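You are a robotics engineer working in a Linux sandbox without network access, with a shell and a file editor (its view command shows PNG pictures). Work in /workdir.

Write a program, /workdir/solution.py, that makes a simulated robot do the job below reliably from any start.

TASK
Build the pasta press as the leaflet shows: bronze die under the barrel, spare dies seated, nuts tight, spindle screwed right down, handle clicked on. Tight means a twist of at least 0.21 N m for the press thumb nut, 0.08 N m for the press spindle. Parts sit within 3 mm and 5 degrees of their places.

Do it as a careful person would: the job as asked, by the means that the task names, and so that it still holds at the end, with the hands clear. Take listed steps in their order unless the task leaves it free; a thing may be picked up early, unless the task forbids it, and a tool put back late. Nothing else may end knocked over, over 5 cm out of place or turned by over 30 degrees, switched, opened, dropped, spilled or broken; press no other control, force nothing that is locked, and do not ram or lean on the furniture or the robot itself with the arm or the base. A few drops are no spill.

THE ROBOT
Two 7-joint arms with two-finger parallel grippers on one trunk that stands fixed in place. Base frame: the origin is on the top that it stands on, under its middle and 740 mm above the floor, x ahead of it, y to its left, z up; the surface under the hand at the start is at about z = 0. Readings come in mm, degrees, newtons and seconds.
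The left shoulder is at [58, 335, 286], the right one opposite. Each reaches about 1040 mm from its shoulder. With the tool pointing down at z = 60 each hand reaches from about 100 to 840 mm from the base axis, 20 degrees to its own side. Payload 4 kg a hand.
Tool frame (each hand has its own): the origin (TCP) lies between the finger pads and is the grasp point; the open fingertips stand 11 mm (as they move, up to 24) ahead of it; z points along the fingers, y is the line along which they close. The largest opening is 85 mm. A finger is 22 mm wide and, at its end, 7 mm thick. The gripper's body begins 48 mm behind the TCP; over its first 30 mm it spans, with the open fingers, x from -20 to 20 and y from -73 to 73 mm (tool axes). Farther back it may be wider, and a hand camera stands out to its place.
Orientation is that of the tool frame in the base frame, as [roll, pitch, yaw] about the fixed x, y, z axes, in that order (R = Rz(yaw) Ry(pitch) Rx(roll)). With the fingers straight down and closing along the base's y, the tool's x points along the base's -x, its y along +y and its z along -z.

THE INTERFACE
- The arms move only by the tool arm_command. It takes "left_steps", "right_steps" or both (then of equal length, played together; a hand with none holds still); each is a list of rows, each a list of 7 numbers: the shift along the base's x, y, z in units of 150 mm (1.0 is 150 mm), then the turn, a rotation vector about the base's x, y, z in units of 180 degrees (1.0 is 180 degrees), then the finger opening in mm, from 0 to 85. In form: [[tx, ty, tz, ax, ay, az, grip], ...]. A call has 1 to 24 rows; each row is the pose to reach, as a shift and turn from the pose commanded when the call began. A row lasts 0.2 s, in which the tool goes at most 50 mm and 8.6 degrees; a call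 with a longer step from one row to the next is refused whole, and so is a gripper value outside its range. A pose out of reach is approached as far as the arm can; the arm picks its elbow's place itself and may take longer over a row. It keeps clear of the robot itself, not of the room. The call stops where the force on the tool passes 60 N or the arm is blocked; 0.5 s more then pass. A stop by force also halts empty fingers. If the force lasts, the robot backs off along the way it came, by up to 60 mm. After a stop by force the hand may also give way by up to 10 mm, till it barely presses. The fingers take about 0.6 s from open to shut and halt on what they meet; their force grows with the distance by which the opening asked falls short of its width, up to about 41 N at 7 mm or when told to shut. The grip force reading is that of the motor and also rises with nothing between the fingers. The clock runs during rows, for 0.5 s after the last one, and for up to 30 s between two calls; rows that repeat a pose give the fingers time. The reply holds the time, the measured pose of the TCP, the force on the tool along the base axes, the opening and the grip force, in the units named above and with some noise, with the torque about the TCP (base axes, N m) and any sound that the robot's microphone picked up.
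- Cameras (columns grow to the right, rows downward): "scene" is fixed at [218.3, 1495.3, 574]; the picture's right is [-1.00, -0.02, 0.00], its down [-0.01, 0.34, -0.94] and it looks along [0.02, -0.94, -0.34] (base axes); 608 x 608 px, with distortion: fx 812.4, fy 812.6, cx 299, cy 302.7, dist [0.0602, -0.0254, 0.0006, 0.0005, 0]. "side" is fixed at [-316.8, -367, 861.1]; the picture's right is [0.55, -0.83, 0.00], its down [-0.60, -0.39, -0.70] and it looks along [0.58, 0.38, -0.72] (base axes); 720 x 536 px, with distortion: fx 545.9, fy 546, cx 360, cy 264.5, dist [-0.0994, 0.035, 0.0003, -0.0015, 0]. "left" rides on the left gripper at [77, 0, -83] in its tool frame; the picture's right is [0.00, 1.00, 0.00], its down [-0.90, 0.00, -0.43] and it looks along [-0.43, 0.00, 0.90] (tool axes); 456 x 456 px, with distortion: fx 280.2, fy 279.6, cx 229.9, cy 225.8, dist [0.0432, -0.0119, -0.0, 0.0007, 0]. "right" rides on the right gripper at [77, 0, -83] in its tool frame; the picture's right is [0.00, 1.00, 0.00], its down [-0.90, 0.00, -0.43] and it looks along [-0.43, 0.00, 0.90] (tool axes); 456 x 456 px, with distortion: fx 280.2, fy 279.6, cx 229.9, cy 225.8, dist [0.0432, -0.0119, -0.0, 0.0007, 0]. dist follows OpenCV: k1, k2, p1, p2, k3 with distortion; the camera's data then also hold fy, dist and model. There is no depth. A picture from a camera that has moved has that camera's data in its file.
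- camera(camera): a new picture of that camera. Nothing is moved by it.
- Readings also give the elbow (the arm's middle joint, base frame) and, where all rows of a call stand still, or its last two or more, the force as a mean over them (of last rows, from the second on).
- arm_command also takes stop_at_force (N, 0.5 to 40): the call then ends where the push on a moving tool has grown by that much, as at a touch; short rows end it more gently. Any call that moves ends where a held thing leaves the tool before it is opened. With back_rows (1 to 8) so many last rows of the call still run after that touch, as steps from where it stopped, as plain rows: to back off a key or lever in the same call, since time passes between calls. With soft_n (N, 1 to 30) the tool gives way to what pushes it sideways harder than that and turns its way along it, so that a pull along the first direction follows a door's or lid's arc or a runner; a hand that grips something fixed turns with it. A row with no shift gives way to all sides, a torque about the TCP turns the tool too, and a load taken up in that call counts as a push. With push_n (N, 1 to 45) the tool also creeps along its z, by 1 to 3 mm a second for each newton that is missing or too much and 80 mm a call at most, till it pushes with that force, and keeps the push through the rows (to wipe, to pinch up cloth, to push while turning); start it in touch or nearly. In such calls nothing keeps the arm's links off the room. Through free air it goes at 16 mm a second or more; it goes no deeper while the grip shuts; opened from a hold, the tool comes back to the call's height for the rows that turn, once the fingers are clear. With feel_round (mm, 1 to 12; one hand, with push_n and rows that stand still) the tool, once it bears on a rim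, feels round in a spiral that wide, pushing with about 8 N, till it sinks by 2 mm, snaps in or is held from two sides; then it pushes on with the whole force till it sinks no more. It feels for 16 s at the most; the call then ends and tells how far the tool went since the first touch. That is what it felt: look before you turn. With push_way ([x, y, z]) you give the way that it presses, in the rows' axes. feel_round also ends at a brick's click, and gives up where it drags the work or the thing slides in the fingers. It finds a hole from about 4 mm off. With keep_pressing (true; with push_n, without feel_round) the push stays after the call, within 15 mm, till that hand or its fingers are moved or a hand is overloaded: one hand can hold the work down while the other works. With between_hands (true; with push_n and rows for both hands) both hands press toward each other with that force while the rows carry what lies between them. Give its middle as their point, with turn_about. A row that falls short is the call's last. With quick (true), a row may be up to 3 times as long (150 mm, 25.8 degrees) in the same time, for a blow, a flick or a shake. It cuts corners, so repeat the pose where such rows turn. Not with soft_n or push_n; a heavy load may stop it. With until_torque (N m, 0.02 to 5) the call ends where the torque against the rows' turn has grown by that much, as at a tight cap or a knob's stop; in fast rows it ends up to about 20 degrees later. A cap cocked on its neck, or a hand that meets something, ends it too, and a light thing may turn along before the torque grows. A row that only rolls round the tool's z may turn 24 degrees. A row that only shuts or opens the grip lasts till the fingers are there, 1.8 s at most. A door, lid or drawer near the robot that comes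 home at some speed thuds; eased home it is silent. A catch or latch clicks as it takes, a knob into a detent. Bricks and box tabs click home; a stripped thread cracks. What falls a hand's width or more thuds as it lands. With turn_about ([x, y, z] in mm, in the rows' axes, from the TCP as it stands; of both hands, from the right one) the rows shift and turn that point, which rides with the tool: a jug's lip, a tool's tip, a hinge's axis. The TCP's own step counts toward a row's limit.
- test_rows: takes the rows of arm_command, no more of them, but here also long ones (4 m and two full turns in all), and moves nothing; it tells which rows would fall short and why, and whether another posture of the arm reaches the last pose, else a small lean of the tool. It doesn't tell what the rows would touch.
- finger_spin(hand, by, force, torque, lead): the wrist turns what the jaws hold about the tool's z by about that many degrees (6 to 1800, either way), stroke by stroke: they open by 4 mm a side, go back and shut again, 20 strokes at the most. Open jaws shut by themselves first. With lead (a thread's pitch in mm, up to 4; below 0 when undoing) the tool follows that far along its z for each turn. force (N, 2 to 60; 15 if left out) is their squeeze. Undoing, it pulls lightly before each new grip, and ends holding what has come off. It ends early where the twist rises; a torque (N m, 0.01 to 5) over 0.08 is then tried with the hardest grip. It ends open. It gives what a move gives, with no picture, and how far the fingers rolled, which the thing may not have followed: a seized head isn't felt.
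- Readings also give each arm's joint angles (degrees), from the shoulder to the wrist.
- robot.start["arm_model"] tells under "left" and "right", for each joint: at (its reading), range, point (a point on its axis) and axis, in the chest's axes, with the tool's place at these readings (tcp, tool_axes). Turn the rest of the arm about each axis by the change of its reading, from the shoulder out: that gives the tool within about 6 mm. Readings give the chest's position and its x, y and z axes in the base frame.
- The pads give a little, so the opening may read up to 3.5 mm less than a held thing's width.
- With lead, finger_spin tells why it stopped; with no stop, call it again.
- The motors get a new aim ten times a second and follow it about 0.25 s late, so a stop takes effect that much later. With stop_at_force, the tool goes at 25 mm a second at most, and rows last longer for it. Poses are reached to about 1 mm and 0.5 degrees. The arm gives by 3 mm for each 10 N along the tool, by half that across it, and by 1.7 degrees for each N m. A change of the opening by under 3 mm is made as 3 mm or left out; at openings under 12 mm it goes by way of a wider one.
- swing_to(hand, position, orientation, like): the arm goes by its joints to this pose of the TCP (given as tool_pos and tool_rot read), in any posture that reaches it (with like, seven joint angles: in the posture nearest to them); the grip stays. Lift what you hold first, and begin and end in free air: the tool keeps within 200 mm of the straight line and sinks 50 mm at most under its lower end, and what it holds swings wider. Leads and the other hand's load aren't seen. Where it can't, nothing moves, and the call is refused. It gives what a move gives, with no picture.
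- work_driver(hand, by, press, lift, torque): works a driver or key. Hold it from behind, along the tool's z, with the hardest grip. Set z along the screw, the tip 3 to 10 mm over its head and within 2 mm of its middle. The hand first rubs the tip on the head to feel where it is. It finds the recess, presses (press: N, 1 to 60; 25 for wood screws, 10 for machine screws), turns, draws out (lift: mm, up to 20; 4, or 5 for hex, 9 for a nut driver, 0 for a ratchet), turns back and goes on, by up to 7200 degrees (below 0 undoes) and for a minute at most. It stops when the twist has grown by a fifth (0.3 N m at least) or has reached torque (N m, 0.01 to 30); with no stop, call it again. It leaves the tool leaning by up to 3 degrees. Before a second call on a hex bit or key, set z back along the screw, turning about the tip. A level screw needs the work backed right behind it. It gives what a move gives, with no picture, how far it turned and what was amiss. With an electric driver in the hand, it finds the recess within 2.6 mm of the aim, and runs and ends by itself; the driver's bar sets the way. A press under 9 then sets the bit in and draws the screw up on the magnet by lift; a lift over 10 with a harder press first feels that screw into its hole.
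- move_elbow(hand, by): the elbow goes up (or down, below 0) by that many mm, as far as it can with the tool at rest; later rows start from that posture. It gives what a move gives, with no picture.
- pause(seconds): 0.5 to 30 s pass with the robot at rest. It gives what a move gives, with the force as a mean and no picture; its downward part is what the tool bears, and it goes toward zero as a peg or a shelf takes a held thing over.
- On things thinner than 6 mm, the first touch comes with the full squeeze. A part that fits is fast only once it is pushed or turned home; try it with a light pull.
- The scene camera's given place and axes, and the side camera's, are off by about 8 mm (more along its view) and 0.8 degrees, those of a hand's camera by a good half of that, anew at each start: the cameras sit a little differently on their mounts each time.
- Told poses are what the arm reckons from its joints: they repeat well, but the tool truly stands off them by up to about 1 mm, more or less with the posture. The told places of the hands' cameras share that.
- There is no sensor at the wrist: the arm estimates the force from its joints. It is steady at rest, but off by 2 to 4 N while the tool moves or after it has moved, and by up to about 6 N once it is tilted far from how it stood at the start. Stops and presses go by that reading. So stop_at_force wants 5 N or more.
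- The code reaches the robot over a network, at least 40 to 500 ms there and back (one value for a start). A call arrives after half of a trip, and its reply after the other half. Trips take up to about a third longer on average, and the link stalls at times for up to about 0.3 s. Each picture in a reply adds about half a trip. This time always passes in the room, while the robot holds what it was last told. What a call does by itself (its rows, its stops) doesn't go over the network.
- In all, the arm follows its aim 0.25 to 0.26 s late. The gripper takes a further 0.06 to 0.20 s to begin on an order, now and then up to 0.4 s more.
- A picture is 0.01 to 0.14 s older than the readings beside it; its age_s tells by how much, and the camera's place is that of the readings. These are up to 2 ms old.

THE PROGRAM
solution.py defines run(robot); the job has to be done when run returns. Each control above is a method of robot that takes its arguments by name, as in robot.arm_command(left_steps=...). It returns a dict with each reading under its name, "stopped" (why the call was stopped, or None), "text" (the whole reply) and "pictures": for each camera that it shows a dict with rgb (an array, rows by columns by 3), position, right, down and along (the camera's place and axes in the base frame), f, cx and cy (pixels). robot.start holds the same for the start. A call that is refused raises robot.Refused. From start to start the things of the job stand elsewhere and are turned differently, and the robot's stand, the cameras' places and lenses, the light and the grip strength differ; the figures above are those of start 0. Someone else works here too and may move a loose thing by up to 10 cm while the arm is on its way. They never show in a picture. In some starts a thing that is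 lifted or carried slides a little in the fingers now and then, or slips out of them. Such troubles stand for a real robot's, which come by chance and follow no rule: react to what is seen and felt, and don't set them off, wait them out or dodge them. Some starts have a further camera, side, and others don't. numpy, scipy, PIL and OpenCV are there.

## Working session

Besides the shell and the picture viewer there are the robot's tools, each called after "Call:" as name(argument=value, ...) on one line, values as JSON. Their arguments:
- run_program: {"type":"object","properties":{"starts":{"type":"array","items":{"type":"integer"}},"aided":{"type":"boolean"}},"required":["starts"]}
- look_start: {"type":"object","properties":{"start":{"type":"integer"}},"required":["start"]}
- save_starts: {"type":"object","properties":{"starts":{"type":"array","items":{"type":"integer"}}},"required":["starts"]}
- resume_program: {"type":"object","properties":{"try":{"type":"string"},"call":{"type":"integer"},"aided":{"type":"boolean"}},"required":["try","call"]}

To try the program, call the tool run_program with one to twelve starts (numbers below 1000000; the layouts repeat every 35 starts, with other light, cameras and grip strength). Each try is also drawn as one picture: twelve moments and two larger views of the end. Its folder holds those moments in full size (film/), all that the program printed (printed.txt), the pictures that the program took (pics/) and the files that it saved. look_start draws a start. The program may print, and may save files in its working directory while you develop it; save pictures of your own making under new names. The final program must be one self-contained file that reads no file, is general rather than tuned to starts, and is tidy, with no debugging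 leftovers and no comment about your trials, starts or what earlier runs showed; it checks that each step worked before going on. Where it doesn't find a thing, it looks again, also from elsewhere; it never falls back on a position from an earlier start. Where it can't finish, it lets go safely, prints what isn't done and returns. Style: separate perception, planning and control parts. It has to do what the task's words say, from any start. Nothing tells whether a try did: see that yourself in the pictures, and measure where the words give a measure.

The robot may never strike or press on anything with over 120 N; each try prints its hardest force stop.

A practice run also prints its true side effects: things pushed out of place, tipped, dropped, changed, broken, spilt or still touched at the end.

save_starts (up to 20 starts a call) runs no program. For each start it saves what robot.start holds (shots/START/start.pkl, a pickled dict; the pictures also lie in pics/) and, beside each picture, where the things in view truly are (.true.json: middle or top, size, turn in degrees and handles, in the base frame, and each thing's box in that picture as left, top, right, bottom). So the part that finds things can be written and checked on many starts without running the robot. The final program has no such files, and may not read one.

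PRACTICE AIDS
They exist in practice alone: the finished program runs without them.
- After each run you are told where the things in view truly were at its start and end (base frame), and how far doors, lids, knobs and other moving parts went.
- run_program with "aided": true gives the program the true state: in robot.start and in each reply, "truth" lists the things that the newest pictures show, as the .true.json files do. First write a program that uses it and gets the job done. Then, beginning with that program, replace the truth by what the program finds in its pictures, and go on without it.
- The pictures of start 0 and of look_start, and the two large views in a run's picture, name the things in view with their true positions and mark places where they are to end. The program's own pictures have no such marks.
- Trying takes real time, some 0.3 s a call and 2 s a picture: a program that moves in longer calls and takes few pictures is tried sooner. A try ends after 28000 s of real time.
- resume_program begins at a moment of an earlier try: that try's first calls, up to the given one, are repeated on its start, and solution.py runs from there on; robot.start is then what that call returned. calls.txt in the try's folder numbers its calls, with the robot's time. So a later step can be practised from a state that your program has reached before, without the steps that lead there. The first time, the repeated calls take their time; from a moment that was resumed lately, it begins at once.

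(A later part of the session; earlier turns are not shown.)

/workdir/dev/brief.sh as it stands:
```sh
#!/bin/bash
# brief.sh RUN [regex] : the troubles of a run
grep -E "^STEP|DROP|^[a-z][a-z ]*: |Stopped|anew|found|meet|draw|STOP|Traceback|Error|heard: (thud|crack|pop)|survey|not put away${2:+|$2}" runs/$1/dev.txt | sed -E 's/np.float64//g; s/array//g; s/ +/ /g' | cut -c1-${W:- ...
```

```bash
cd /workdir && for s in 15 21 16 20; do echo "=== $s"; W=150 dev/brief.sh 026_start$s | grep -v "heard: thud\|REFUSED\|slipped out" | head -75; done
```

```text
=== 15
survey 0.69 []
STEP white die 165.6 call 53
 DROP white die [160. 123. 159.] share 0.58 n 18
 found [('white die', ([ 65., 220., 8.]), 0.63, 'err[ 1.2 -1.5 -0.5]')] lacks []
 anew [(0, 0, 0.51, 0.69, 161), (0, 14, 0.08, 0.2, 24), (1, 14, 0.06, 0.17, 15), (1, 0, 0.06, 0.17, 1)] ['err[ 0.7 -1. -0.5]']
STEP dish 492.0 call 216
 DROP dish [243. 137. 245.] share 0.98 n 40
 found [('dish', ([236., 133., 28.]), 0.0, 'err[ 0.6 -1.7 0. ] yaw-0.5')] lacks []
dish: the hand met something beside the dish
 found [] lacks []
STEP short column 659.2 call 303
 DROP short column [129. -70. 140.] share 0.24 n 53
 found [('short column', ([180., -57., 10.]), 0.38, 'err[ 0.2 -0.5 0. ] tilt90')] lacks []
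 anew [(2, 1, 0.54, 0.71, 176), (2, 15, 0.23, 0.35, 51), (0, 0, 0.06, 0.22, 6), (0, 14, 0.06, 0.11, -13)] ['err[ 0.3 -0.4 0. ] tilt90']
STEP short column 833.2 call 391
 DROP short column [195. -76. 181.] share 0.49 n 67
 found [('short column', ([163., -91., 10.]), 0.48, 'err[ 0.2 -1.6 0. ] tilt90')] lacks []
 anew [(2, 1, 0.61, 0.83, 218), (2, 15, 0.24, 0.35, 52), (0, 0, 0.09, 0.24, 15), (1, 10, 0.07, 0.18, 3)] ['err[-0. -1. 0.] tilt90']
STEP bronze die 1090.8 call 522
 DROP bronze die [238. 130. 262.] share 0.76 n 86
 found [('bronze die', ([237., 133., 92.]), 0.0, 'err[ 0.3 -0.5 -2.5] tilt14')] lacks ['barrel']
STEP barrel 1203.3 call 591
barrel: no hand could take the barrel to its place
 found [] lacks ['barrel']
 found [('barrel', ([416., 501., 32.]), 0.45, 'err[ 1. -0.2 0. ]')] lacks []
 anew [(0, 0, 0.34, 0.67, 428), (2, 0, 0.08, 0.29, 90), (1, 0, 0.02, 0.06, -63), (1, 0, 0.01, 0.05, -71)] ['err[ 0.3 -0.2 0. ]']
STEP long column 1408.4 call 702
 DROP long column [ 429. -106. 110.] share 0.08 n 119
 found [('long column', ([ 431., -106., 60.]), 0.34, 'err[ 0.6 -1. 0. ]')] lacks []
 anew [(0, 11, 0.44, 0.54, 59), (1, 10, 0.41, 0.53, 59), (0, 14, 0.37, 0.51, 54), (1, 20, 0.23, 0.36, 27)] ['err[-0.1 -0.7 0.6]']
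STEP bridge 1632.1 call 810
 STOP 839 arm_command stopped in row 2 (left hand): it sank and bears again, or is held from two sides; the commanded pose is now the measured
STEP nut 1697.4 call 845
 DROP nut [269. 178. 263.] share 0.91 n 140
 found [('handle', ([501., 81., 15.]), 0.17, ''), ('nut', ([475., 111., 8.]), 0.64, 'err[ 1.8 -2. -0.5]')] lacks []
 anew [(0, 0, 0.26, 0.37, 152), (1, 11, 0.23, 0.33, 114), (1, 14, 0.22, 0.31, 100), (3, 6, 0.21, 0.29, 84)] ['']
 anew [(0, 0, 0.63, 0.77, 177), (1, 0, 0.3, 0.37, 79), (0, 14, 0.15, 0.23, 9), (1, 14, 0.15, 0.2, 3)] ['err[ 0.5 -0.9 -0.5]']
 STOP 923 arm_command stopped in row 2 (left hand): it sank and bears again, or is held from two sides; the commanded pose is now the measured
 STOP 995 finger_spin the twist at the wrist rose to the torque asked for
STEP nut 2133.9 call 1002
 STOP 1095 finger_spin the twist at the wrist rose to the torque asked for
STEP spindle 2419.6 call 1104
 DROP spindle [ 332. -125. 152.] share 0.37 n 163
 found [('spindle', ([ 105., -114., 12.]), 0.4, 'err[ 0.7 -0.2 0. ] tilt84')] lacks []
 anew [(0, 0, 0.37, 0.57, 199), (1, 0, 0.29, 0.44, 145), (0, 0, 0.18, 0.28, 42), (1, 0, 0.16, 0.25, 36)] ['err[0.9 0.1 0. ] tilt84']
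 STOP 1235 finger_spin the twist at the wrist rose to the torque asked for
STEP handle 2844.5 call 1241
 STOP 1268 arm_command stopped in row 2 (left hand): it sank and bears again, or is held from two sides; the commanded pose is now the measured
=== 21
survey 0.69 []
STEP white die 154.7 call 53
 DROP white die [ 228. -168. 88.] share 0.08 n 18
 found [('white die', ([ 230., -171., 8.]), 0.64, 'err[ 0.2 0.8 -0.5]')] lacks []
 anew [(0, 0, 0.59, 0.71, 151), (0, 14, 0.23, 0.34, 47), (1, 0, 0.01, 0.02, -21), (1, 14, 0.01, 0.02, -31)] ['err[ 0.2 1. -0.5]']
STEP dish 353.4 call 155
 DROP dish [459. 150. 82.] share 0.03 n 35
 found [('dish', ([461., 151., 12.]), 0.67, 'err[-1. 0.2 0. ] yaw-0.3')] lacks []
 anew [(0, 0, 0.51, 0.66, 263), (1, 0, 0.58, 0.74, 183), (0, 14, 0.26, 0.32, 85), (1, 14, 0.27, 0.34, 51)] ['err[-1. 0. 0.] yaw-0.4']
STEP short column 512.0 call 228
 DROP short column [ 378. -385. 82.] share 0.06 n 48
 found [('short column', ([ 378., -384., 31.]), 0.51, 'err[0.8 0.6 0. ]')] lacks []
 anew [(0, 0, 0.53, 0.65, 175), (1, 24, 0.05, 0.16, 4), (1, 10, 0.04, 0.1, -4), (0, 14, 0.04, 0.11, -15)] ['err[0.4 0.1 0. ]']
STEP bronze die 807.8 call 381
 DROP bronze die [192. -30. 261.] share 0.54 n 69
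 found [('bronze die', ([76., 15., 8.]), 0.54, 'err[ 0.4 0.9 -0.5]')] lacks []
 anew [(0, 0, 0.18, 0.37, 57), (1, 0, 0.09, 0.2, 11), (1, 14, 0.07, 0.2, 5), (0, 14, 0.06, 0.15, 4)] ['err[-0.8 1.1 -0.5]']
STEP piston 1079.4 call 534
 DROP piston [360. 77. 165.] share 0.64 n 92
 found [('piston', ([314., 335., 14.]), 0.19, 'err[15.4 -7.4 -0.6] tilt99')] lacks []
 anew [(1, 0, 0.42, 0.64, 268), (1, 14, 0.13, 0.24, 55), (1, 0, 0.15, 0.22, 14), (1, 14, 0.08, 0.14, -32)] ['err[ 0.1 -0.3 -0.6] tilt99']
 meet [460. 130. 250.] [ 20. 51. -1. 111. -110. 83. -17.] [ 17. 15. 0. 77. -8. 86. 164.]
STEP long column 1360.0 call 675
 DROP long column [ 416. -105. 196.] share 0.38 n 110
 found [('long column', ([ 416., -106., 60.]), 0.43, 'err[0.5 0.9 0. ]')] lacks []
 anew [(0, 11, 0.45, 0.58, 69), (1, 12, 0.31, 0.59, 68), (1, 10, 0.41, 0.55, 62), (0, 14, 0.37, 0.54, 62)] ['err[0.7 0.6 1.4]']
STEP bridge 1575.9 call 781
 DROP bridge [278. 181. 236.] share 0.66 n 127
 found [('bridge', ([198., 225., 11.]), 0.48, 'err[-1.3 -0.4 0. ] yaw0.1')] lacks []
 anew [(0, 0, 0.4, 0.54, 326), (0, 14, 0.1, 0.21, 9), (1, 0, 0.12, 0.19, 3), (1, 14, 0.05, 0.11, -39)] ['err[-0.7 -0.3 0. ] yaw0.1']
 STOP 855 arm_command stopped in row 2 (right hand): it sank and bears again, or is held from two sides; the commanded pose is now the measure
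STEP nut 1745.0 call 864
 DROP nut [ 330. -108. 269.] share 0.49 n 140
 found [('nut', ([ 328., -108., 8.]), 0.66, 'err[-0.1 0.7 -0.5]')] lacks []
 anew [(0, 0, 0.6, 0.77, 189), (1, 0, 0.29, 0.37, 81), (0, 14, 0.13, 0.24, 18), (1, 0, 0.24, 0.39, 0)] ['err[-0.6 0.4 -0.5]']
 STOP 1000 finger_spin the twist at the wrist rose to the torque asked for
STEP nut 2105.0 call 1006
 DROP nut [298. -46. 236.] share 0.58 n 154
 found [('nut', ([ 130., -169., 14.]), 0.28, 'err[-0.5 2.2 1. ] tilt90')] lacks []
 anew [(2, 0, 0.49, 0.69, 185), (2, 0, 0.22, 0.31, 100), (0, 0, 0.12, 0.23, 22), (2, 14, 0.12, 0.23, 18)] ['err[0.3 0.7 1. ] tilt90']
 meet [ 460. -130. 250.] [ 19. 52. -2. 110. -108. 83. -17.] [ 24. 17. 0. 79. 0. 83. 155.]
 STOP 1189 finger_spin the twist at the wrist rose to the torque asked for
STEP spindle 2579.2 call 1197
 STOP 1284 finger_spin the twist at the wrist rose to the torque asked for
=== 16
survey 0.7 []
STEP white die 159.9 call 52
 DROP white die [243. 46. 202.] share 0.72 n 18
 found [('white die', ([447., 33., 20.]), 0.52, 'err[ 0.9 -0.1 0. ] tilt90'), ('nut', ([253., -84., 8.]), 0.74, 'err[ 0.3 -0.4 -0.5]')] lacks []
 anew [(1, -1, 0.47, 0.8, 174), (1, 0, 0.6, 0.78, 169), (0, 14, 0.06, 0.12, -21), (0, 0, 0.05, 0.1, -22)] ['err[ 0.7 -0.4 -1.1] tilt90']
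 anew [(0, 0, 0.68, 0.82, 188), (0, 1, 0.61, 0.89, 158), (1, 0, 0.32, 0.39, 85), (1, 6, 0.3, 0.39, 80)] ['err[ 0.2 -0.1 -0.5]']
 draw left [-42. 15. 0.]
white die: no hand could take the white die to its place
 found [('short column', ([ 433., -206., 55.]), 0.25, 'err[ 4.4 22.7 24. ]')] lacks []
 anew [(1, 1, 0.48, 0.87, 185), (2, 0, 0.34, 0.53, 41), (2, 15, 0.16, 0.32, 38), (0, 14, 0.12, 0.32, 30)] ['err[ 0.1 -0.2 1.1]']
 meet [ 460. -130. 250.] [ 19. 51. -2. 110. -108. 82. -17.] [ 25. 17. 0. 79. 0. 83. -25.]
STEP red die 536.3 call 219
 STOP 256 arm_command stopped in row 2 (left hand): it sank and bears again, or is held from two sides; the commanded pose is now the measured
STEP short column 674.1 call 297
short column: the short column is not where it was
 found [('short column', ([ 265., -268., 31.]), 0.52, 'err[-0.2 -0.4 0. ]')] lacks []
 anew [(0, 0, 0.46, 0.55, 153), (1, 10, 0.08, 0.18, 5), (0, 14, 0.05, 0.15, 0), (1, 24, 0.03, 0.08, -9)] ['err[-0. 0.1 0. ]']
 DROP short column [310. 155. 259.] share 0.98 n 65
 found [('handle', ([446., 102., 15.]), 0.25, ''), ('short column', ([440., 45., 10.]), 0.43, 'err[-0. -0.7 0. ] tilt90')] lacks []
 anew [(0, 0, 0.25, 0.43, 211), (1, 15, 0.16, 0.29, 80), (3, 0, 0.15, 0.26, 58), (3, 0, 0.15, 0.26, 48)] ['']
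 anew [(2, 1, 0.6, 0.82, 204), (2, 15, 0.18, 0.28, 27), (1, 24, 0.04, 0.12, 1), (1, 10, 0.05, 0.17, -5)] ['err[-0.1 -0.2 0. ] tilt90']
 STOP 440 arm_command stopped in row 2 (right hand): it sank and bears again, or is held from two sides; the commanded pose is now the measure
STEP short column 1052.2 call 446
STEP die plate 1122.0 call 481
 DROP die plate [231. 287. 130.] share 0.20 n 89
 found [('die plate', ([231., 282., 6.]), 0.55, 'err[-0. -0.6 0. ] yaw-0.0')] lacks []
 anew [(0, 0, 0.54, 0.67, 429), (1, 0, 0.43, 0.53, 290), (1, 14, 0.09, 0.14, -23), (0, 14, 0.08, 0.12, -47)] ['err[-0.3 -0.3 0. ] yaw0.0']
die plate: the die plate can't be taken to its place
 found [] lacks []
STEP bronze die 1346.8 call 598
 DROP bronze die [308. 86. 252.] share 0.81 n 108
 found [('bronze die', ([307., 89., 92.]), 0.0, 'err[ 0.5 -1.1 -0.5]')] lacks []
STEP barrel 1456.8 call 663
 DROP barrel [266. 589. 79.] share 0.03 n 117
 found [('barrel', ([260., 573., 32.]), 0.53, 'err[0.2 0.1 0. ]')] lacks []
 anew [(0, 0, 0.46, 0.66, 346), (2, 0, 0.08, 0.24, 48), (1, 0, 0.03, 0.07, -26), (2, 14, 0.01, 0.03, -58)] ['err[0.4 0.3 0. ]']
 STOP 734 arm_command stopped in row 2 (left hand): it sank and bears again, or is held from two sides; the commanded pose is now the measured
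STEP long column 1663.7 call 771
 DROP long column [387. -87. 157.] share 0.28 n 134
 found [('long column', ([388., -87., 60.]), 0.37, 'err[-0.2 -0.8 0. ]')] lacks []
 anew [(1, 11, 0.32, 0.67, 126), (1, 10, 0.48, 0.66, 117), (0, 11, 0.48, 0.68, 116), (0, 14, 0.41, 0.61, 108)] ['err[-0.1 -0.6 1. ]']
STEP long column 1817.9 call 846
 DROP long column [ 364. -147. 175.] share 0.39 n 147
 found [('long column', ([ 365., -147., 60.]), 0.41, 'err[ 0. -0.1 0. ]')] lacks []
 anew [(1, 12, 0.44, 0.73, 94), (0, 12, 0.58, 0.73, 94), (1, 10, 0.52, 0.71, 89), (0, 14, 0.49, 0.7, 88)] ['err[-0.1 0.4 2. ]']
STEP bridge 1970.1 call 921
 STOP 969 arm_command stopped in row 2 (left hand): it sank and bears again, or is held from two sides; the commanded pose is now the measured
 STOP 972 arm_command stopped in row 2 (left hand): it sank and bears again, or is held from two sides; the commanded pose is now the measured
STEP nut 2055.8 call 978
 STOP 1071 finger_spin the twist at the wrist rose to the torque asked for
STEP nut 2314.3 call 1077
 DROP nut [254. -86. 114.] share 0.17 n 171
 found [('nut', ([ 76., -243., 8.]), 0.57, 'err[-1. -0.9 -0.5] tilt180')] lacks []
 anew [(1, 0, 0.55, 0.7, 251), (0, 0, 0.22, 0.35, 63), (2, 0, 0.11, 0.26, 25), (2, 0, 0.09, 0.21, 24)] ['err[-0.6 -0.7 -0.5] tilt180']
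 draw left [34. 29. 0.]
nut: no hand could take the nut to its place
 found [('nut', ([ 76., -244., 8.]), 0.6, 'err[ 0.1 -0.8 -0.5] tilt180')] lacks []
 anew [(1, 0, 0.55, 0.71, 253), (0, 0, 0.21, 0.34, 65), (2, 0, 0.12, 0.3, 36), (2, 0, 0.09, 0.24, 16)] ['err[-0.1 -0.6 -0.5] tilt180']
 draw left [34. 29. 0.]
nut: no hand could take the nut to its place
 found [('nut', ([ 75., -245., 8.]), 0.62, 'err[-0.5 -1. -0.5] tilt180')] lacks []
 anew [(1, 0, 0.54, 0.69, 242), (0, 0, 0.23, 0.36, 60), (2, 0, 0.11, 0.26, 24), (2, 0, 0.09, 0.22, 21)] ['err[-0.6 -0.9 -0.5] tilt180']
 draw left [34. 29. 0.]
nut: no hand could take the nut to its place
 found [('nut', ([ 75., -247., 8.]), 0.65, '')] lacks []
 anew [(1, 0, 0.56, 0.71, 255), (0, 0, 0.22, 0.35, 66), (2, 0, 0.12, 0.28, 35), (2, 0, 0.1, 0.24, 24)] ['']
 draw left [34. 29. 0.]
nut: no hand could take the nut to its place
 found [('nut', ([ 75., -248., 8.]), 0.62, '')] lacks []
 anew [(1, 0, 0.54, 0.69, 240), (0, 0, 0.2, 0.33, 56), (2, 0, 0.09, 0.24, 29), (2, 0, 0.09, 0.24, 22)] ['']
 draw left [34. 29. 0.]
nut: no hand could take the nut to its place
 found [('nut', ([ 75., -249., 8.]), 0.59, '')] lacks []
 anew [(1, 0, 0.54, 0.7, 246), (0, 0, 0.2, 0.33, 55), (2, 0, 0.09, 0.25, 26), (2, 0, 0.09, 0.24, 19)] ['']
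 draw left [34. 29. 0.]
=== 20
survey 0.74 []
STEP white die 164.8 call 54
 DROP white die [227. -32. 171.] share 0.75 n 18
 found [('white die', ([ 25., -134., 8.]), 0.55, 'err[-0.9 -0.6 -0.5]')] lacks []
 anew [(0, 0, 0.6, 0.72, 150), (0, 14, 0.2, 0.29, 29), (1, 14, 0.04, 0.09, -12), (1, 0, 0.02, 0.04, -33)] ['err[-0.4 -0.1 -0.5]']
STEP red die 347.8 call 137
 STOP 157 swing_to stopped (right hand): the held thing left the tool; 
 found [('red die', ([ 349., -253., 8.]), 0.53, 'err[-1.4 0. -0.5]')] lacks []
 anew [(0, 0, 0.43, 0.5, 90), (0, 14, 0.23, 0.32, 33), (1, 0, 0.07, 0.14, -11), (1, 14, 0.07, 0.14, -16)] ['err[-1.3 -0.4 -0.5]']
STEP dish 524.4 call 211
 DROP dish [469. 80. 74.] share 0.01 n 45
 found [('dish', ([464., 83., 12.]), 0.73, 'err[-1.5 -0.4 0. ] yaw0.3')] lacks []
 anew [(0, 0, 0.55, 0.71, 291), (1, 0, 0.61, 0.78, 187), (0, 14, 0.28, 0.34, 86), (1, 14, 0.28, 0.34, 53)] ['err[-1.2 -0.6 0. ] yaw0.3']
 STOP 271 arm_command stopped in row 6 (left hand): the held thing left the tool; 
 found [('dish', ([447., 78., 12.]), 0.64, 'err[-1.4 0.1 0. ] yaw-0.5')] lacks []
 anew [(0, 0, 0.53, 0.71, 292), (1, 0, 0.58, 0.78, 187), (0, 14, 0.25, 0.32, 77), (1, 14, 0.3, 0.37, 59)] ['err[-1. 0.3 0. ] yaw-0.5']
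STEP short column 830.0 call 325
 DROP short column [216. -75. 120.] share 0.23 n 67
 found [('short column', ([214., -76., 31.]), 0.52, 'err[-1.2 -0.2 0. ]')] lacks []
 anew [(0, 0, 0.45, 0.55, 142), (1, 10, 0.16, 0.29, 40), (2, 15, 0.02, 0.1, -15), (0, 14, 0.02, 0.06, -15)] ['err[-0.8 -0. 0. ]']
STEP die plate 1044.9 call 431
 DROP die plate [162. 135. 266.] share 0.52 n 84
 found [('die plate', ([162., 129., 6.]), 0.64, 'err[-1.4 0.1 0. ] yaw-0.3')] lacks []
 anew [(0, 0, 0.64, 0.77, 472), (1, 0, 0.53, 0.63, 343), (0, 14, 0.17, 0.26, 55), (1, 14, 0.16, 0.25, 43)] ['err[-1.1 0.2 0. ] yaw-0.3']
die plate: the die plate can't be taken to its place
 found [] lacks []
STEP barrel 1335.9 call 581
 DROP barrel [433. 240. 97.] share 0.08 n 107
 found [('barrel', ([445., 235., 32.]), 0.51, 'err[-0.7 0.1 0. ]')] lacks []
 anew [(0, 0, 0.45, 0.66, 339), (2, 0, 0.09, 0.27, 38), (1, 14, 0.03, 0.15, 0), (1, 0, 0.03, 0.12, -27)] ['err[-0.4 0.1 0. ]']
STEP long column 1583.8 call 709
 DROP long column [ 444. -269. 207.] share 0.41 n 126
 found [('long column', ([ 383., -274., 8.]), 0.14, 'err[-13.5 1.6 -10. ] tilt90')] lacks []
 anew [(2, 9, 0.19, 0.48, 210), (2, 9, 0.54, 0.69, 210), (0, 14, 0.12, 0.29, 31), (0, 0, 0.04, 0.17, -5)] ['err[-0.2 0.1 -0.6] tilt90']
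STEP bridge 1856.3 call 846
 DROP bridge [335. 64. 271.] share 0.78 n 145
 found [('bridge', ([449., 8., 11.]), 0.56, 'err[-0.8 1.2 0. ] yaw0.3 tilt180'), ('handle', ([ 528., -150., 15.]), 0.29, '')] lacks []
 anew [(1, 0, 0.65, 0.78, 373), (0, 14, 0.12, 0.32, 108), (2, 0, 0.16, 0.33, 82), (2, 14, 0.12, 0.29, 61)] ['err[-0.2 0.7 0. ] yaw0.3 tilt180']
 anew [(0, 0, 0.38, 0.56, 322), (1, 14, 0.23, 0.36, 140), (3, 0, 0.2, 0.29, 106), (2, 0, 0.21, 0.3, 85)] ['']
 meet [ 460. -130. 250.] [ 21. 51. 0. 110. -109. 84. 118.] [-30. 55. 0. 110. -61. 97. -57.]
STEP nut 2164.4 call 985
 STOP 1080 finger_spin the twist at the wrist rose to the torque asked for
STEP nut 2498.6 call 1087
 STOP 1209 finger_spin the twist at the wrist rose to the torque asked for
STEP spindle 2816.4 call 1218
 DROP spindle [ 472. -100. 221.] share 0.71 n 179
 found [('spindle', ([468., -18., 12.]), 0.36, 'err[-1. 0.8 0. ] tilt84')] lacks []
 anew [(0, 14, 0.14, 0.27, 41), (1, 14, 0.12, 0.22, 38), (1, 0, 0.15, 0.22, 22), (0, 0, 0.16, 0.24, 10)] ['err[ 0.1 -0.5 14. ] tilt84']
 STOP 1292 arm_command stopped in row 2 (left hand): it sank and bears again, or is held from two sides; the commanded pose is now the measured
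spindle: the spindle doesn't go in
 STOP 1310 swing_to stopped (left hand): the held thing left the tool; 
 found [] lacks ['spindle']
 found [('spindle', ([ -55., -534., 52.]), 0.07, 'err[-274.3 -505.7 780. ] tilt84')] lacks []
 anew [(0, 0, 0.17, 0.27, 17), (0, 0, 0.16, 0.24, 13), (1, 0, 0.11, 0.17, 12), (1, 0, 0.15, 0.23, 6)] ['err[-168.5 -648.3 740. ] tilt84']
spindle: no hand could take the spindle to its place
 found [] lacks ['spindle']
 found [('spindle', ([574., 101., 30.]), 0.17, 'err[354.8 128.9 757.8] tilt84')] lacks []
 anew [(1, 0, 0.12, 0.22, 26), (1, 0, 0.13, 0.23, 21), (0, 0, 0.14, 0.25, 15), (0, 0, 0.13, 0.24, 11)] ['err[359.5 129. 757.8] tilt84']
 draw right [-42. 15. 0.]
spindle: the spindle is not where it was
 found [] lacks ['spindle']
 found [('spindle', ([574., 99., 30.]), 0.17, 'err[354.9 127.3 757.8] tilt84')] lacks []
 anew [(1, 0, 0.12, 0.22, 29), (1, 0, 0.12, 0.23, 22), (0, 0, 0.12, 0.22, 22), (0, 0, 0.12, 0.23, 19)] ['err[359.3 129.3 757.8] tilt84']
 draw right [-42. 15. 0.]
spindle: no hand could take the spindle to its place
 found [('spindle', ([578., -80., 30.]), 0.23, 'err[358.9 -52.4 757.8] tilt84')] lacks []
 anew [(1, 14, 0.15, 0.29, 32), (0, 14, 0.12, 0.23, 15), (0, 14, 0.12, 0.23, 12), (1, 0, 0.09, 0.23, 7)] []
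 found [('spindle', ([578., -80., 30.]), 0.23, 'err[358.9 -52.4 757.8] tilt84')] lacks []
 anew [(1, 14, 0.15, 0.28, 30), (2, 18, 0.09, 0.3, 23), (1, 0, 0.14, 0.36, 22), (0, 14, 0.12, 0.22, 17)] ['err[ 401.2 -126.1 794. ] tilt84']
spindle: the left hand doesn't get to its pose
 found [] lacks []
spindle: the spindle is not where it was
 found [('spindle', ([ 704., -343., 12.]), 0.25, 'err[ 485. -314.9 740. ] tilt84')] lacks []
 anew [(1, 0, 0.08, 0.18, 16), (1, 0, 0.04, 0.08, 0), (0, 0, 0.05, 0.11, -1), (0, 0, 0.02, 0.05, -18)] []
 found [('spindle', ([ 704., -343., 12.]), 0.25, 'err[ 485. -314.9 740. ] tilt84')] lacks []
```

```bash
cd /workdir && for s in 18; do echo "=== $s"; W=140 dev/brief.sh 026_start$s | grep -v "heard: thud\|REFUSED\|slipped out" | head -90; done
```

```text
=== 18
survey 0.74 []
STEP short column 388.1 call 184
 DROP short column [330. 192. 260.] share 0.97 n 35
 found [('short column', ([430., 159., 10.]), 0.54, 'err[0.7 0.4 0. ] tilt90')] lacks []
 anew [(2, 1, 0.65, 0.87, 234), (2, 15, 0.2, 0.3, 47), (1, 10, 0.14, 0.32, 3), (0, 0, 0.13, 0.29, 3)] ['err[0.6 0.6 0. ] tilt90']
STEP die plate 548.5 call 261
 DROP die plate [ 579. -264. 80.] share 0.06 n 50
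 found [('die plate', ([ 578., -262., 6.]), 0.65, 'err[-0. 0.6 0. ] yaw-0.3'), ('handle', ([520., 150., 14.]), 0.23, '')] lacks []
 anew [(0, 0, 0.67, 0.82, 514), (1, 0, 0.59, 0.72, 409), (1, 14, 0.18, 0.27, 65), (0, 14, 0.15, 0.23, 51)] ['err[-0.1 0.4 0. ] yaw-0.4']
 anew [(0, 0, 0.39, 0.54, 301), (1, 14, 0.28, 0.4, 171), (3, 0, 0.22, 0.32, 101), (2, 0, 0.22, 0.31, 95)] ['']
STEP long column 1035.2 call 495
 DROP long column [433. -8. 174.] share 0.35 n 83
 found [('long column', ([395., 67., 8.]), 0.48, 'err[0.1 0.4 0. ] tilt90')] lacks []
 anew [(2, 0, 0.72, 0.89, 320), (2, 14, 0.22, 0.34, 87), (1, 24, 0.01, 0.04, -41), (1, 10, 0.01, 0.07, -63)] ['err[0.3 0.2 0. ] tilt90']
STEP bridge 1237.8 call 593
 DROP bridge [341. 395. 86.] share 0.04 n 98
 found [('bridge', ([357., 388., 18.]), 0.43, 'err[1.8 2.1 0. ] yaw-0.1 tilt90')] lacks []
 anew [(2, 0, 0.46, 0.62, 362), (2, 0, 0.37, 0.51, 269), (2, 14, 0.13, 0.21, 57), (1, 14, 0.07, 0.2, 1)] ['err[ 0.6 -0.1 0. ] yaw-0.3 tilt90
 meet [ 460. -130. 250.] [ 20. 51. -1. 110. -109. 83. 73.] [25. 11. 0. 88. -0. 81. -7.]
 STOP 702 arm_command stopped in row 2 (right hand): it sank and bears again, or is held from two sides; the commanded pose is now the measu
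STEP nut 1469.1 call 708
 DROP nut [257. 3. 106.] share 0.13 n 116
 found [('nut', ([ 342., -105., 14.]), 0.56, 'err[0.4 0.5 1. ] tilt90')] lacks []
 anew [(2, 0, 0.54, 0.75, 186), (2, 0, 0.21, 0.29, 111), (2, 14, 0.17, 0.3, 36), (0, 0, 0.15, 0.28, 24)] ['err[-0. 0.2 1. ] tilt90']
 STOP 849 finger_spin the twist at the wrist rose to the torque asked for
STEP nut 1840.2 call 858
 meet [460. 0. 250.] [ 2. 50. -0. 115. -92. 89. -14.] [ 38. 27. 0. 64. 0. 88. 142.]
 DROP nut [333. 150. 242.] share 0.82 n 135
 found [('nut', ([380., 350., 8.]), 0.69, 'err[ 0.7 1.4 -0.5]')] lacks []
 anew [(0, 0, 0.69, 0.88, 220), (1, 0, 0.28, 0.36, 76), (2, 0, 0.12, 0.21, 22), (2, 0, 0.13, 0.23, 21)] ['err[ 0. 0.8 -0.5]']
 STOP 1039 finger_spin the twist at the wrist rose to the torque asked for
STEP spindle 2297.8 call 1045
 DROP spindle [371. 14. 137.] share 0.59 n 149
 found [('spindle', ([553., 33., 30.]), 0.15, 'err[310.6 -78. -7.3] tilt71')] lacks []
 anew [(0, 0, 0.14, 0.26, 21), (0, 0, 0.12, 0.22, 21), (1, 0, 0.13, 0.24, 17), (1, 0, 0.12, 0.22, 10)] []
 found [('spindle', ([553., 33., 30.]), 0.15, 'err[310.6 -78. -7.3] tilt71')] lacks []
 anew [(0, 0, 0.14, 0.25, 21), (1, 0, 0.13, 0.23, 15), (0, 0, 0.11, 0.2, 14), (1, 0, 0.12, 0.21, 12)] []
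 found [('spindle', ([553., 33., 30.]), 0.15, 'err[310.6 -78. -7.3] tilt71')] lacks []
 anew [(0, 0, 0.15, 0.27, 23), (0, 0, 0.12, 0.22, 21), (1, 0, 0.13, 0.24, 16), (1, 0, 0.12, 0.22, 10)] []
 found [('spindle', ([243., 112., 37.]), 0.37, 'err[ 0.5 0.9 -0.3] tilt71')] lacks []
 anew [(0, 14, 0.17, 0.34, 70), (0, 14, 0.16, 0.33, 69), (1, 14, 0.14, 0.29, 64), (1, 14, 0.13, 0.28, 52)] []
 found [('spindle', ([243., 112., 37.]), 0.37, 'err[ 0.5 0.9 -0.3] tilt71')] lacks []
 anew [(1, 14, 0.15, 0.3, 66), (0, 14, 0.16, 0.34, 66), (0, 14, 0.14, 0.29, 58), (1, 14, 0.12, 0.25, 52)] []
 found [('spindle', ([243., 112., 37.]), 0.37, 'err[ 0.5 0.9 -0.3] tilt71')] lacks []
 anew [(0, 14, 0.17, 0.35, 74), (1, 14, 0.15, 0.33, 71), (0, 14, 0.14, 0.3, 53), (1, 14, 0.12, 0.26, 49)] []
 found [('spindle', ([575., 301., 16.]), 0.16, 'err[333.2 189.9 -21.2] tilt71')] lacks []
 anew [(0, 0, 0.12, 0.2, 23), (0, 0, 0.12, 0.2, 21), (0, 10, 0.11, 0.24, 4), (1, 19, 0.11, 0.23, 3)] ['err[463.3 287.5 -12.4] tilt71']
 draw left [-34. 29. 0.]
spindle: the spindle is not where it was
 found [] lacks ['spindle']
 found [('spindle', ([243., 112., 35.]), 0.3, 'err[ 1.4 1. -2.2] tilt71')] lacks []
 anew [(1, 14, 0.15, 0.3, 75), (0, 14, 0.17, 0.35, 73), (0, 14, 0.15, 0.31, 65), (1, 14, 0.13, 0.28, 39)] []
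 found [('spindle', ([244., 112., 35.]), 0.31, 'err[ 1.5 0.8 -1.7] tilt71')] lacks []
 anew [(0, 17, 0.19, 0.4, 104), (1, 14, 0.15, 0.31, 82), (0, 14, 0.16, 0.33, 63), (1, 14, 0.15, 0.31, 55)] []
 found [('spindle', ([244., 112., 35.]), 0.31, 'err[ 1.5 0.8 -1.7] tilt71')] lacks []
 anew [(0, 14, 0.15, 0.32, 61), (0, 14, 0.15, 0.32, 59), (1, 14, 0.14, 0.29, 52), (1, 14, 0.13, 0.28, 50)] []
 found [] lacks ['spindle']
spindle: no hand could take the spindle to its place
 found [('spindle', ([573., 16., 26.]), 0.15, 'err[331.3 -95.5 -11. ] tilt71')] lacks []
 anew [(0, 0, 0.15, 0.25, 33), (0, 0, 0.15, 0.26, 28), (1, 11, 0.14, 0.25, 23), (0, 11, 0.13, 0.24, 15)] []
 found [('spindle', ([573., 16., 26.]), 0.15, 'err[331.3 -95.5 -11. ] tilt71')] lacks []
 anew [(0, 0, 0.14, 0.25, 31), (0, 0, 0.14, 0.25, 28), (1, 0, 0.12, 0.21, 13), (1, 0, 0.12, 0.2, 11)] []
 found [('spindle', ([573., 16., 26.]), 0.15, 'err[331.3 -95.5 -11. ] tilt71')] lacks []
 anew [(0, 0, 0.13, 0.22, 29), (0, 0, 0.14, 0.24, 26), (0, 10, 0.13, 0.24, 14), (1, 0, 0.13, 0.22, 10)] []
 found [('spindle', ([672., -81., 30.]), 0.09, 'err[ 430.1 -192.3 -7.3] tilt71')] lacks []
 anew [(0, -1, 0.09, 0.18, -1), (0, 0, 0.04, 0.09, -11), (1, 0, 0.05, 0.1, -20), (1, 0, 0.05, 0.1, -21)] []
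 found [('spindle', ([672., -81., 30.]), 0.09, 'err[ 430.1 -192.3 -7.3] tilt71')] lacks []
 anew [(1, 0, 0.05, 0.1, -17), (1, 0, 0.04, 0.09, -24), (1, 14, 0.04, 0.09, -24), (0, 14, 0.03, 0.09, -33)] []
 found [('spindle', ([672., -81., 30.]), 0.09, 'err[ 430.1 -192.3 -7.3] tilt71')] lacks []
 anew [(1, -1, 0.09, 0.19, -3), (0, 0, 0.04, 0.08, -11), (1, 0, 0.04, 0.09, -20), (1, 14, 0.04, 0.1, -25)] []
 found [('spindle', ([243., 112., 37.]), 0.36, 'err[ 0.9 0.8 -0.4] tilt71')] lacks []
 anew [(0, 14, 0.17, 0.35, 66), (1, 14, 0.16, 0.31, 61), (0, 14, 0.15, 0.3, 56), (1, 14, 0.14, 0.28, 49)] []
 found [('spindle', ([243., 112., 37.]), 0.36, 'err[ 0.9 0.8 -0.4] tilt71')] lacks []
 anew [(1, 14, 0.14, 0.28, 65), (0, 14, 0.15, 0.32, 58), (0, 14, 0.14, 0.29, 55), (1, 14, 0.13, 0.27, 54)] []
 found [('spindle', ([243., 112., 37.]), 0.36, 'err[ 0.9 0.8 -0.4] tilt71')] lacks []
 anew [(0, 14, 0.15, 0.3, 63), (1, 14, 0.14, 0.28, 53), (1, 14, 0.11, 0.23, 37), (0, 14, 0.13, 0.27, 32)] []
spindle: no hand could take the spindle to its place
 found [('spindle', ([242., 112., 36.]), 0.38, 'err[-0. 0.5 -0.9] tilt71')] lacks []
 anew [(1, 14, 0.15, 0.31, 62), (0, 14, 0.16, 0.33, 56), (1, 14, 0.13, 0.27, 55), (0, 14, 0.15, 0.3, 46)] []
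 found [('spindle', ([242., 112., 36.]), 0.38, 'err[-0. 0.5 -0.9] tilt71')] lacks []
 anew [(0, 14, 0.17, 0.34, 72), (1, 14, 0.15, 0.3, 63), (0, 14, 0.16, 0.32, 55), (1, 14, 0.14, 0.28, 53)] []
 found [('spindle', ([242., 112., 36.]), 0.38, 'err[-0. 0.5 -0.9] tilt71')] lacks []
 anew [(1, 14, 0.15, 0.3, 61), (0, 14, 0.14, 0.29, 56), (0, 14, 0.16, 0.32, 55), (1, 14, 0.13, 0.27, 47)] []
 found [('spindle', ([242., 112., 37.]), 0.39, 'err[ 0.4 0.6 -0.2] tilt71')] lacks []
 anew [(0, 14, 0.15, 0.3, 64), (1, 14, 0.15, 0.31, 63), (0, 14, 0.16, 0.33, 61), (1, 14, 0.14, 0.28, 59)] []
 found [('spindle', ([242., 112., 37.]), 0.39, 'err[ 0.4 0.6 -0.2] tilt71')] lacks []
 anew [(1, 14, 0.16, 0.32, 73), (0, 14, 0.17, 0.35, 73), (0, 14, 0.14, 0.29, 57), (1, 14, 0.13, 0.26, 57)] []
 found [('spindle', ([242., 112., 37.]), 0.39, 'err[ 0.4 0.6 -0.2] tilt71')] lacks []
 anew [(0, 14, 0.18, 0.35, 76), (1, 14, 0.15, 0.31, 69), (0, 14, 0.16, 0.31, 60), (1, 14, 0.14, 0.28, 53)] []
 found [('spindle', ([573., 303., 16.]), 0.13, 'err[330.8 191.7 -21.2] tilt71')] lacks []
```

```bash
cd /workdir; wc -l src/*; ls dev runs | head -150; cat dev/build.py
```

```text
   265 src/10_geometry.py
   173 src/20_models.py
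   265 src/30_camera.py
   479 src/40_scene.py
   274 src/50_planning.py
   323 src/55_transfer.py
   179 src/60_control.py
    84 src/65_crew.py
    88 src/70_scout.py
   434 src/80_builder.py
     9 src/90_run.py
  2573 total
dev:
anew.py
brief.sh
build.py
cal.pkl
cal0.pkl
cal0.py
core.py
dry.py
ed.py
fake.py
find_n.py
hooks.py
kin0.py
kin1.py
lay2.py
laymap.py
layouts.py
lib0.py
logs.py
meas0.py
mosaic.py
ortho0.py
ov.py
plan_all.py
raw1.py
raws.py
rect0.py
replay.py
run_a.py
run_drop.py
run_flip.py
run_nut.py
run_survey.py
run_touch.py
scene0.pkl
scene10.pkl
scene2.pkl
scene24.pkl
scene3.pkl
scene4.pkl
scene5.pkl
scene6.pkl
scene7.pkl
sheet.py
surv.py
t1.py
t10.py
t11.py
t12.py
t13.py
t14.py
t15.py
t16.py
t17.py
t18.py
t19.py
t2.py
t20.py
t21.py
t22.py
t23.py
t24.py
t25.py
t26.py
t3.py
t4.py
t5.py
t6.py
t7.py
t8.py
t9.py

runs:
004_start0
005_start0
006_start0
007_start0
008_start0
009_start24
009_start6
010_start0
010_start10
010_start2
010_start3
010_start4
010_start5
010_start6
010_start7
011_start0
012_start0
013_start0
013_start2
013_start3
013_start7
014_start0
014_start2
014_start3
014_start7
015_start0
016_start0
017_start0
018_start0
019_start0
020_start0
021_start0
022_start0
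023_start1
023_start10
023_start11
023_start12
023_start13
023_start14
023_start4
023_start5
023_start6
023_start7
023_start8
023_start9
024_start0
025_start0
026_start15
026_start16
026_start17
026_start18
026_start19
026_start20
026_start21
026_start22
"""build.py RUNFILE [STATEFILE] [NAME=VALUE...] -> dev build;  build.py final -> the final program"""
import glob,sys,base64,zlib,pickle
src=''.join(open(f).read() for f in sorted(glob.glob('/workdir/src/*.py')))
if sys.argv[1]=='final':
    src=''.join(l for l in src.splitlines(True) if not l.rstrip().endswith('# dev'))
else:
    src+='\n\n'+open('/workdir/dev/hooks.py').read()+'\nRESUME=None\nLAST=99\n'
    for a in sys.argv[2:]:
        if '=' in a: src+=a+'\n'
        else:
            raw=open(a,'rb').read(); S=pickle.loads(raw); print('resume at call',S['calls'],'step',S['step'])
            src+='RESUME=%r\n'%base64.b64encode(zlib.compress(raw))
    src+=open(sys.argv[1]).read()
open('/workdir/solution.py','w').write(src)
```

```bash
cd /workdir; cat src/70_scout.py
```

```text
# ======================================================================================
# Control: looking round
# ======================================================================================

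CEILING = Body(Shape([box((120, 760), (-800, 800), (234, 235))], spacing=25), np.eye(4))


class Scout:
    """Takes the hand cameras where they are needed to keep the scene up to date."""

    def __init__(self, crew):
        self.crew, self.scene = crew, crew.scene

    def view(self, arm, target, away, yaw, spread=90):
        """A view of a point on the table from so far away, turned about that way, if one can be had."""
        options = sorted(itertools.product(np.linspace(-spread, spread, 7), (0, 12, -12, 24, -24, 36)),
                         key=lambda option: abs(option[0]) + 2 * abs(option[1]))
        inward = unit(np.array([400, arm.kinematics.shoulder[1] / 2]) - target)
        self.crew.engage(arm)
        poses = [viewpoint(arm.camera, (*target + step * inward, 0), away + back, yaw + more, lean)
                 for step, back in ((0, 0), (0, 60), (90, 0), (0, 130)) for more, lean in options]
        return [self.crew.look(arm)] if self.crew.travel(arm, poses, room=20.0) else []

    def sweep(self, yaw=0):
        """Views that cover the whole table."""
        views = []
        for arm, lanes in ((self.crew.left, (1040, 770)), (self.crew.right, (500, 230))):
            for x, lane in ((490, 0), (190, 0), (190, 1), (490, 1)):
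                views += self.view(arm, np.array([x, self.scene.right_wall + lanes[lane]]), 420, yaw)
        return views

    def circle(self, arm, target, yaws, away=380):
        out = heading(target[:2] - arm.kinematics.shoulder[:2])
        return [view for yaw in yaws for view in self.view(arm, target[:2], away, out + yaw, spread=20)]

    def survey(self):
        """Find the walls and all parts, and calibrate the cameras on the way."""
        crew, scene = self.crew, self.scene
        views = [crew.view(arm, crew.link.robot.start["pictures"][arm.name]) for arm in crew.arms]
        scene.unknown = [CEILING]
        scene.find_walls(views)
        for yaw in (0, 90, -90):
            views += self.sweep(yaw)
            scene.find_walls(views)
            scene.find_large(views)
            if not scene.lacks(("leaflet", "base")):
                break
        if not scene.one("base"):
            raise Trouble("the base of the press is not to be seen")
        for arm in (crew.right, crew.left):
            views += self.circle(arm, scene.one("base").middle, (-135, -45, 45, 135))
        quality = scene.calibrate(views)
        scene.find_small(scene.table(views))
        print("survey", round(quality, 2), scene.lacks(LOOSE_KINDS))  # dev
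        if scene.lacks(LOOSE_KINDS):
            scene.find_small(scene.table(views + self.sweep(90)))
            print("survey again", scene.lacks(LOOSE_KINDS))  # dev
        scene.unknown = []
        crew.rest(crew.left)

    def inspect(self, part):
        """Look at a part from close by and from several sides."""
        views = []
        for arm in sorted(self.crew.arms, key=lambda arm: arm not in self.crew.working):
            if len(views) < 3:
                views += self.circle(arm, part.middle, (-110, 0, 110, 180), away=230)
        if len(views) > 1:
            self.scene.find_anew(part, views)

    def update(self, views, least, step):
        for _ in range(3):
            found = self.scene.update(views, least, step)
            for part in found:
                self.inspect(part)
            if not any(part in self.scene.mistaken for part in found):
                break

    def look_again(self, arm, spot, step):
        """Look round a spot where something has changed, and over the whole table if need be."""
        self.scene.mistaken, self.scene.unknown = [], []
        views = self.circle(arm, spot, (-70, 0, 70))
        self.update(views, 2 * LIKELY, step)
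        for yaw in (0, 90):
            if self.scene.lacks([step.kind]):
                views += self.sweep(yaw)
                self.update(views, LIKELY, step)
```

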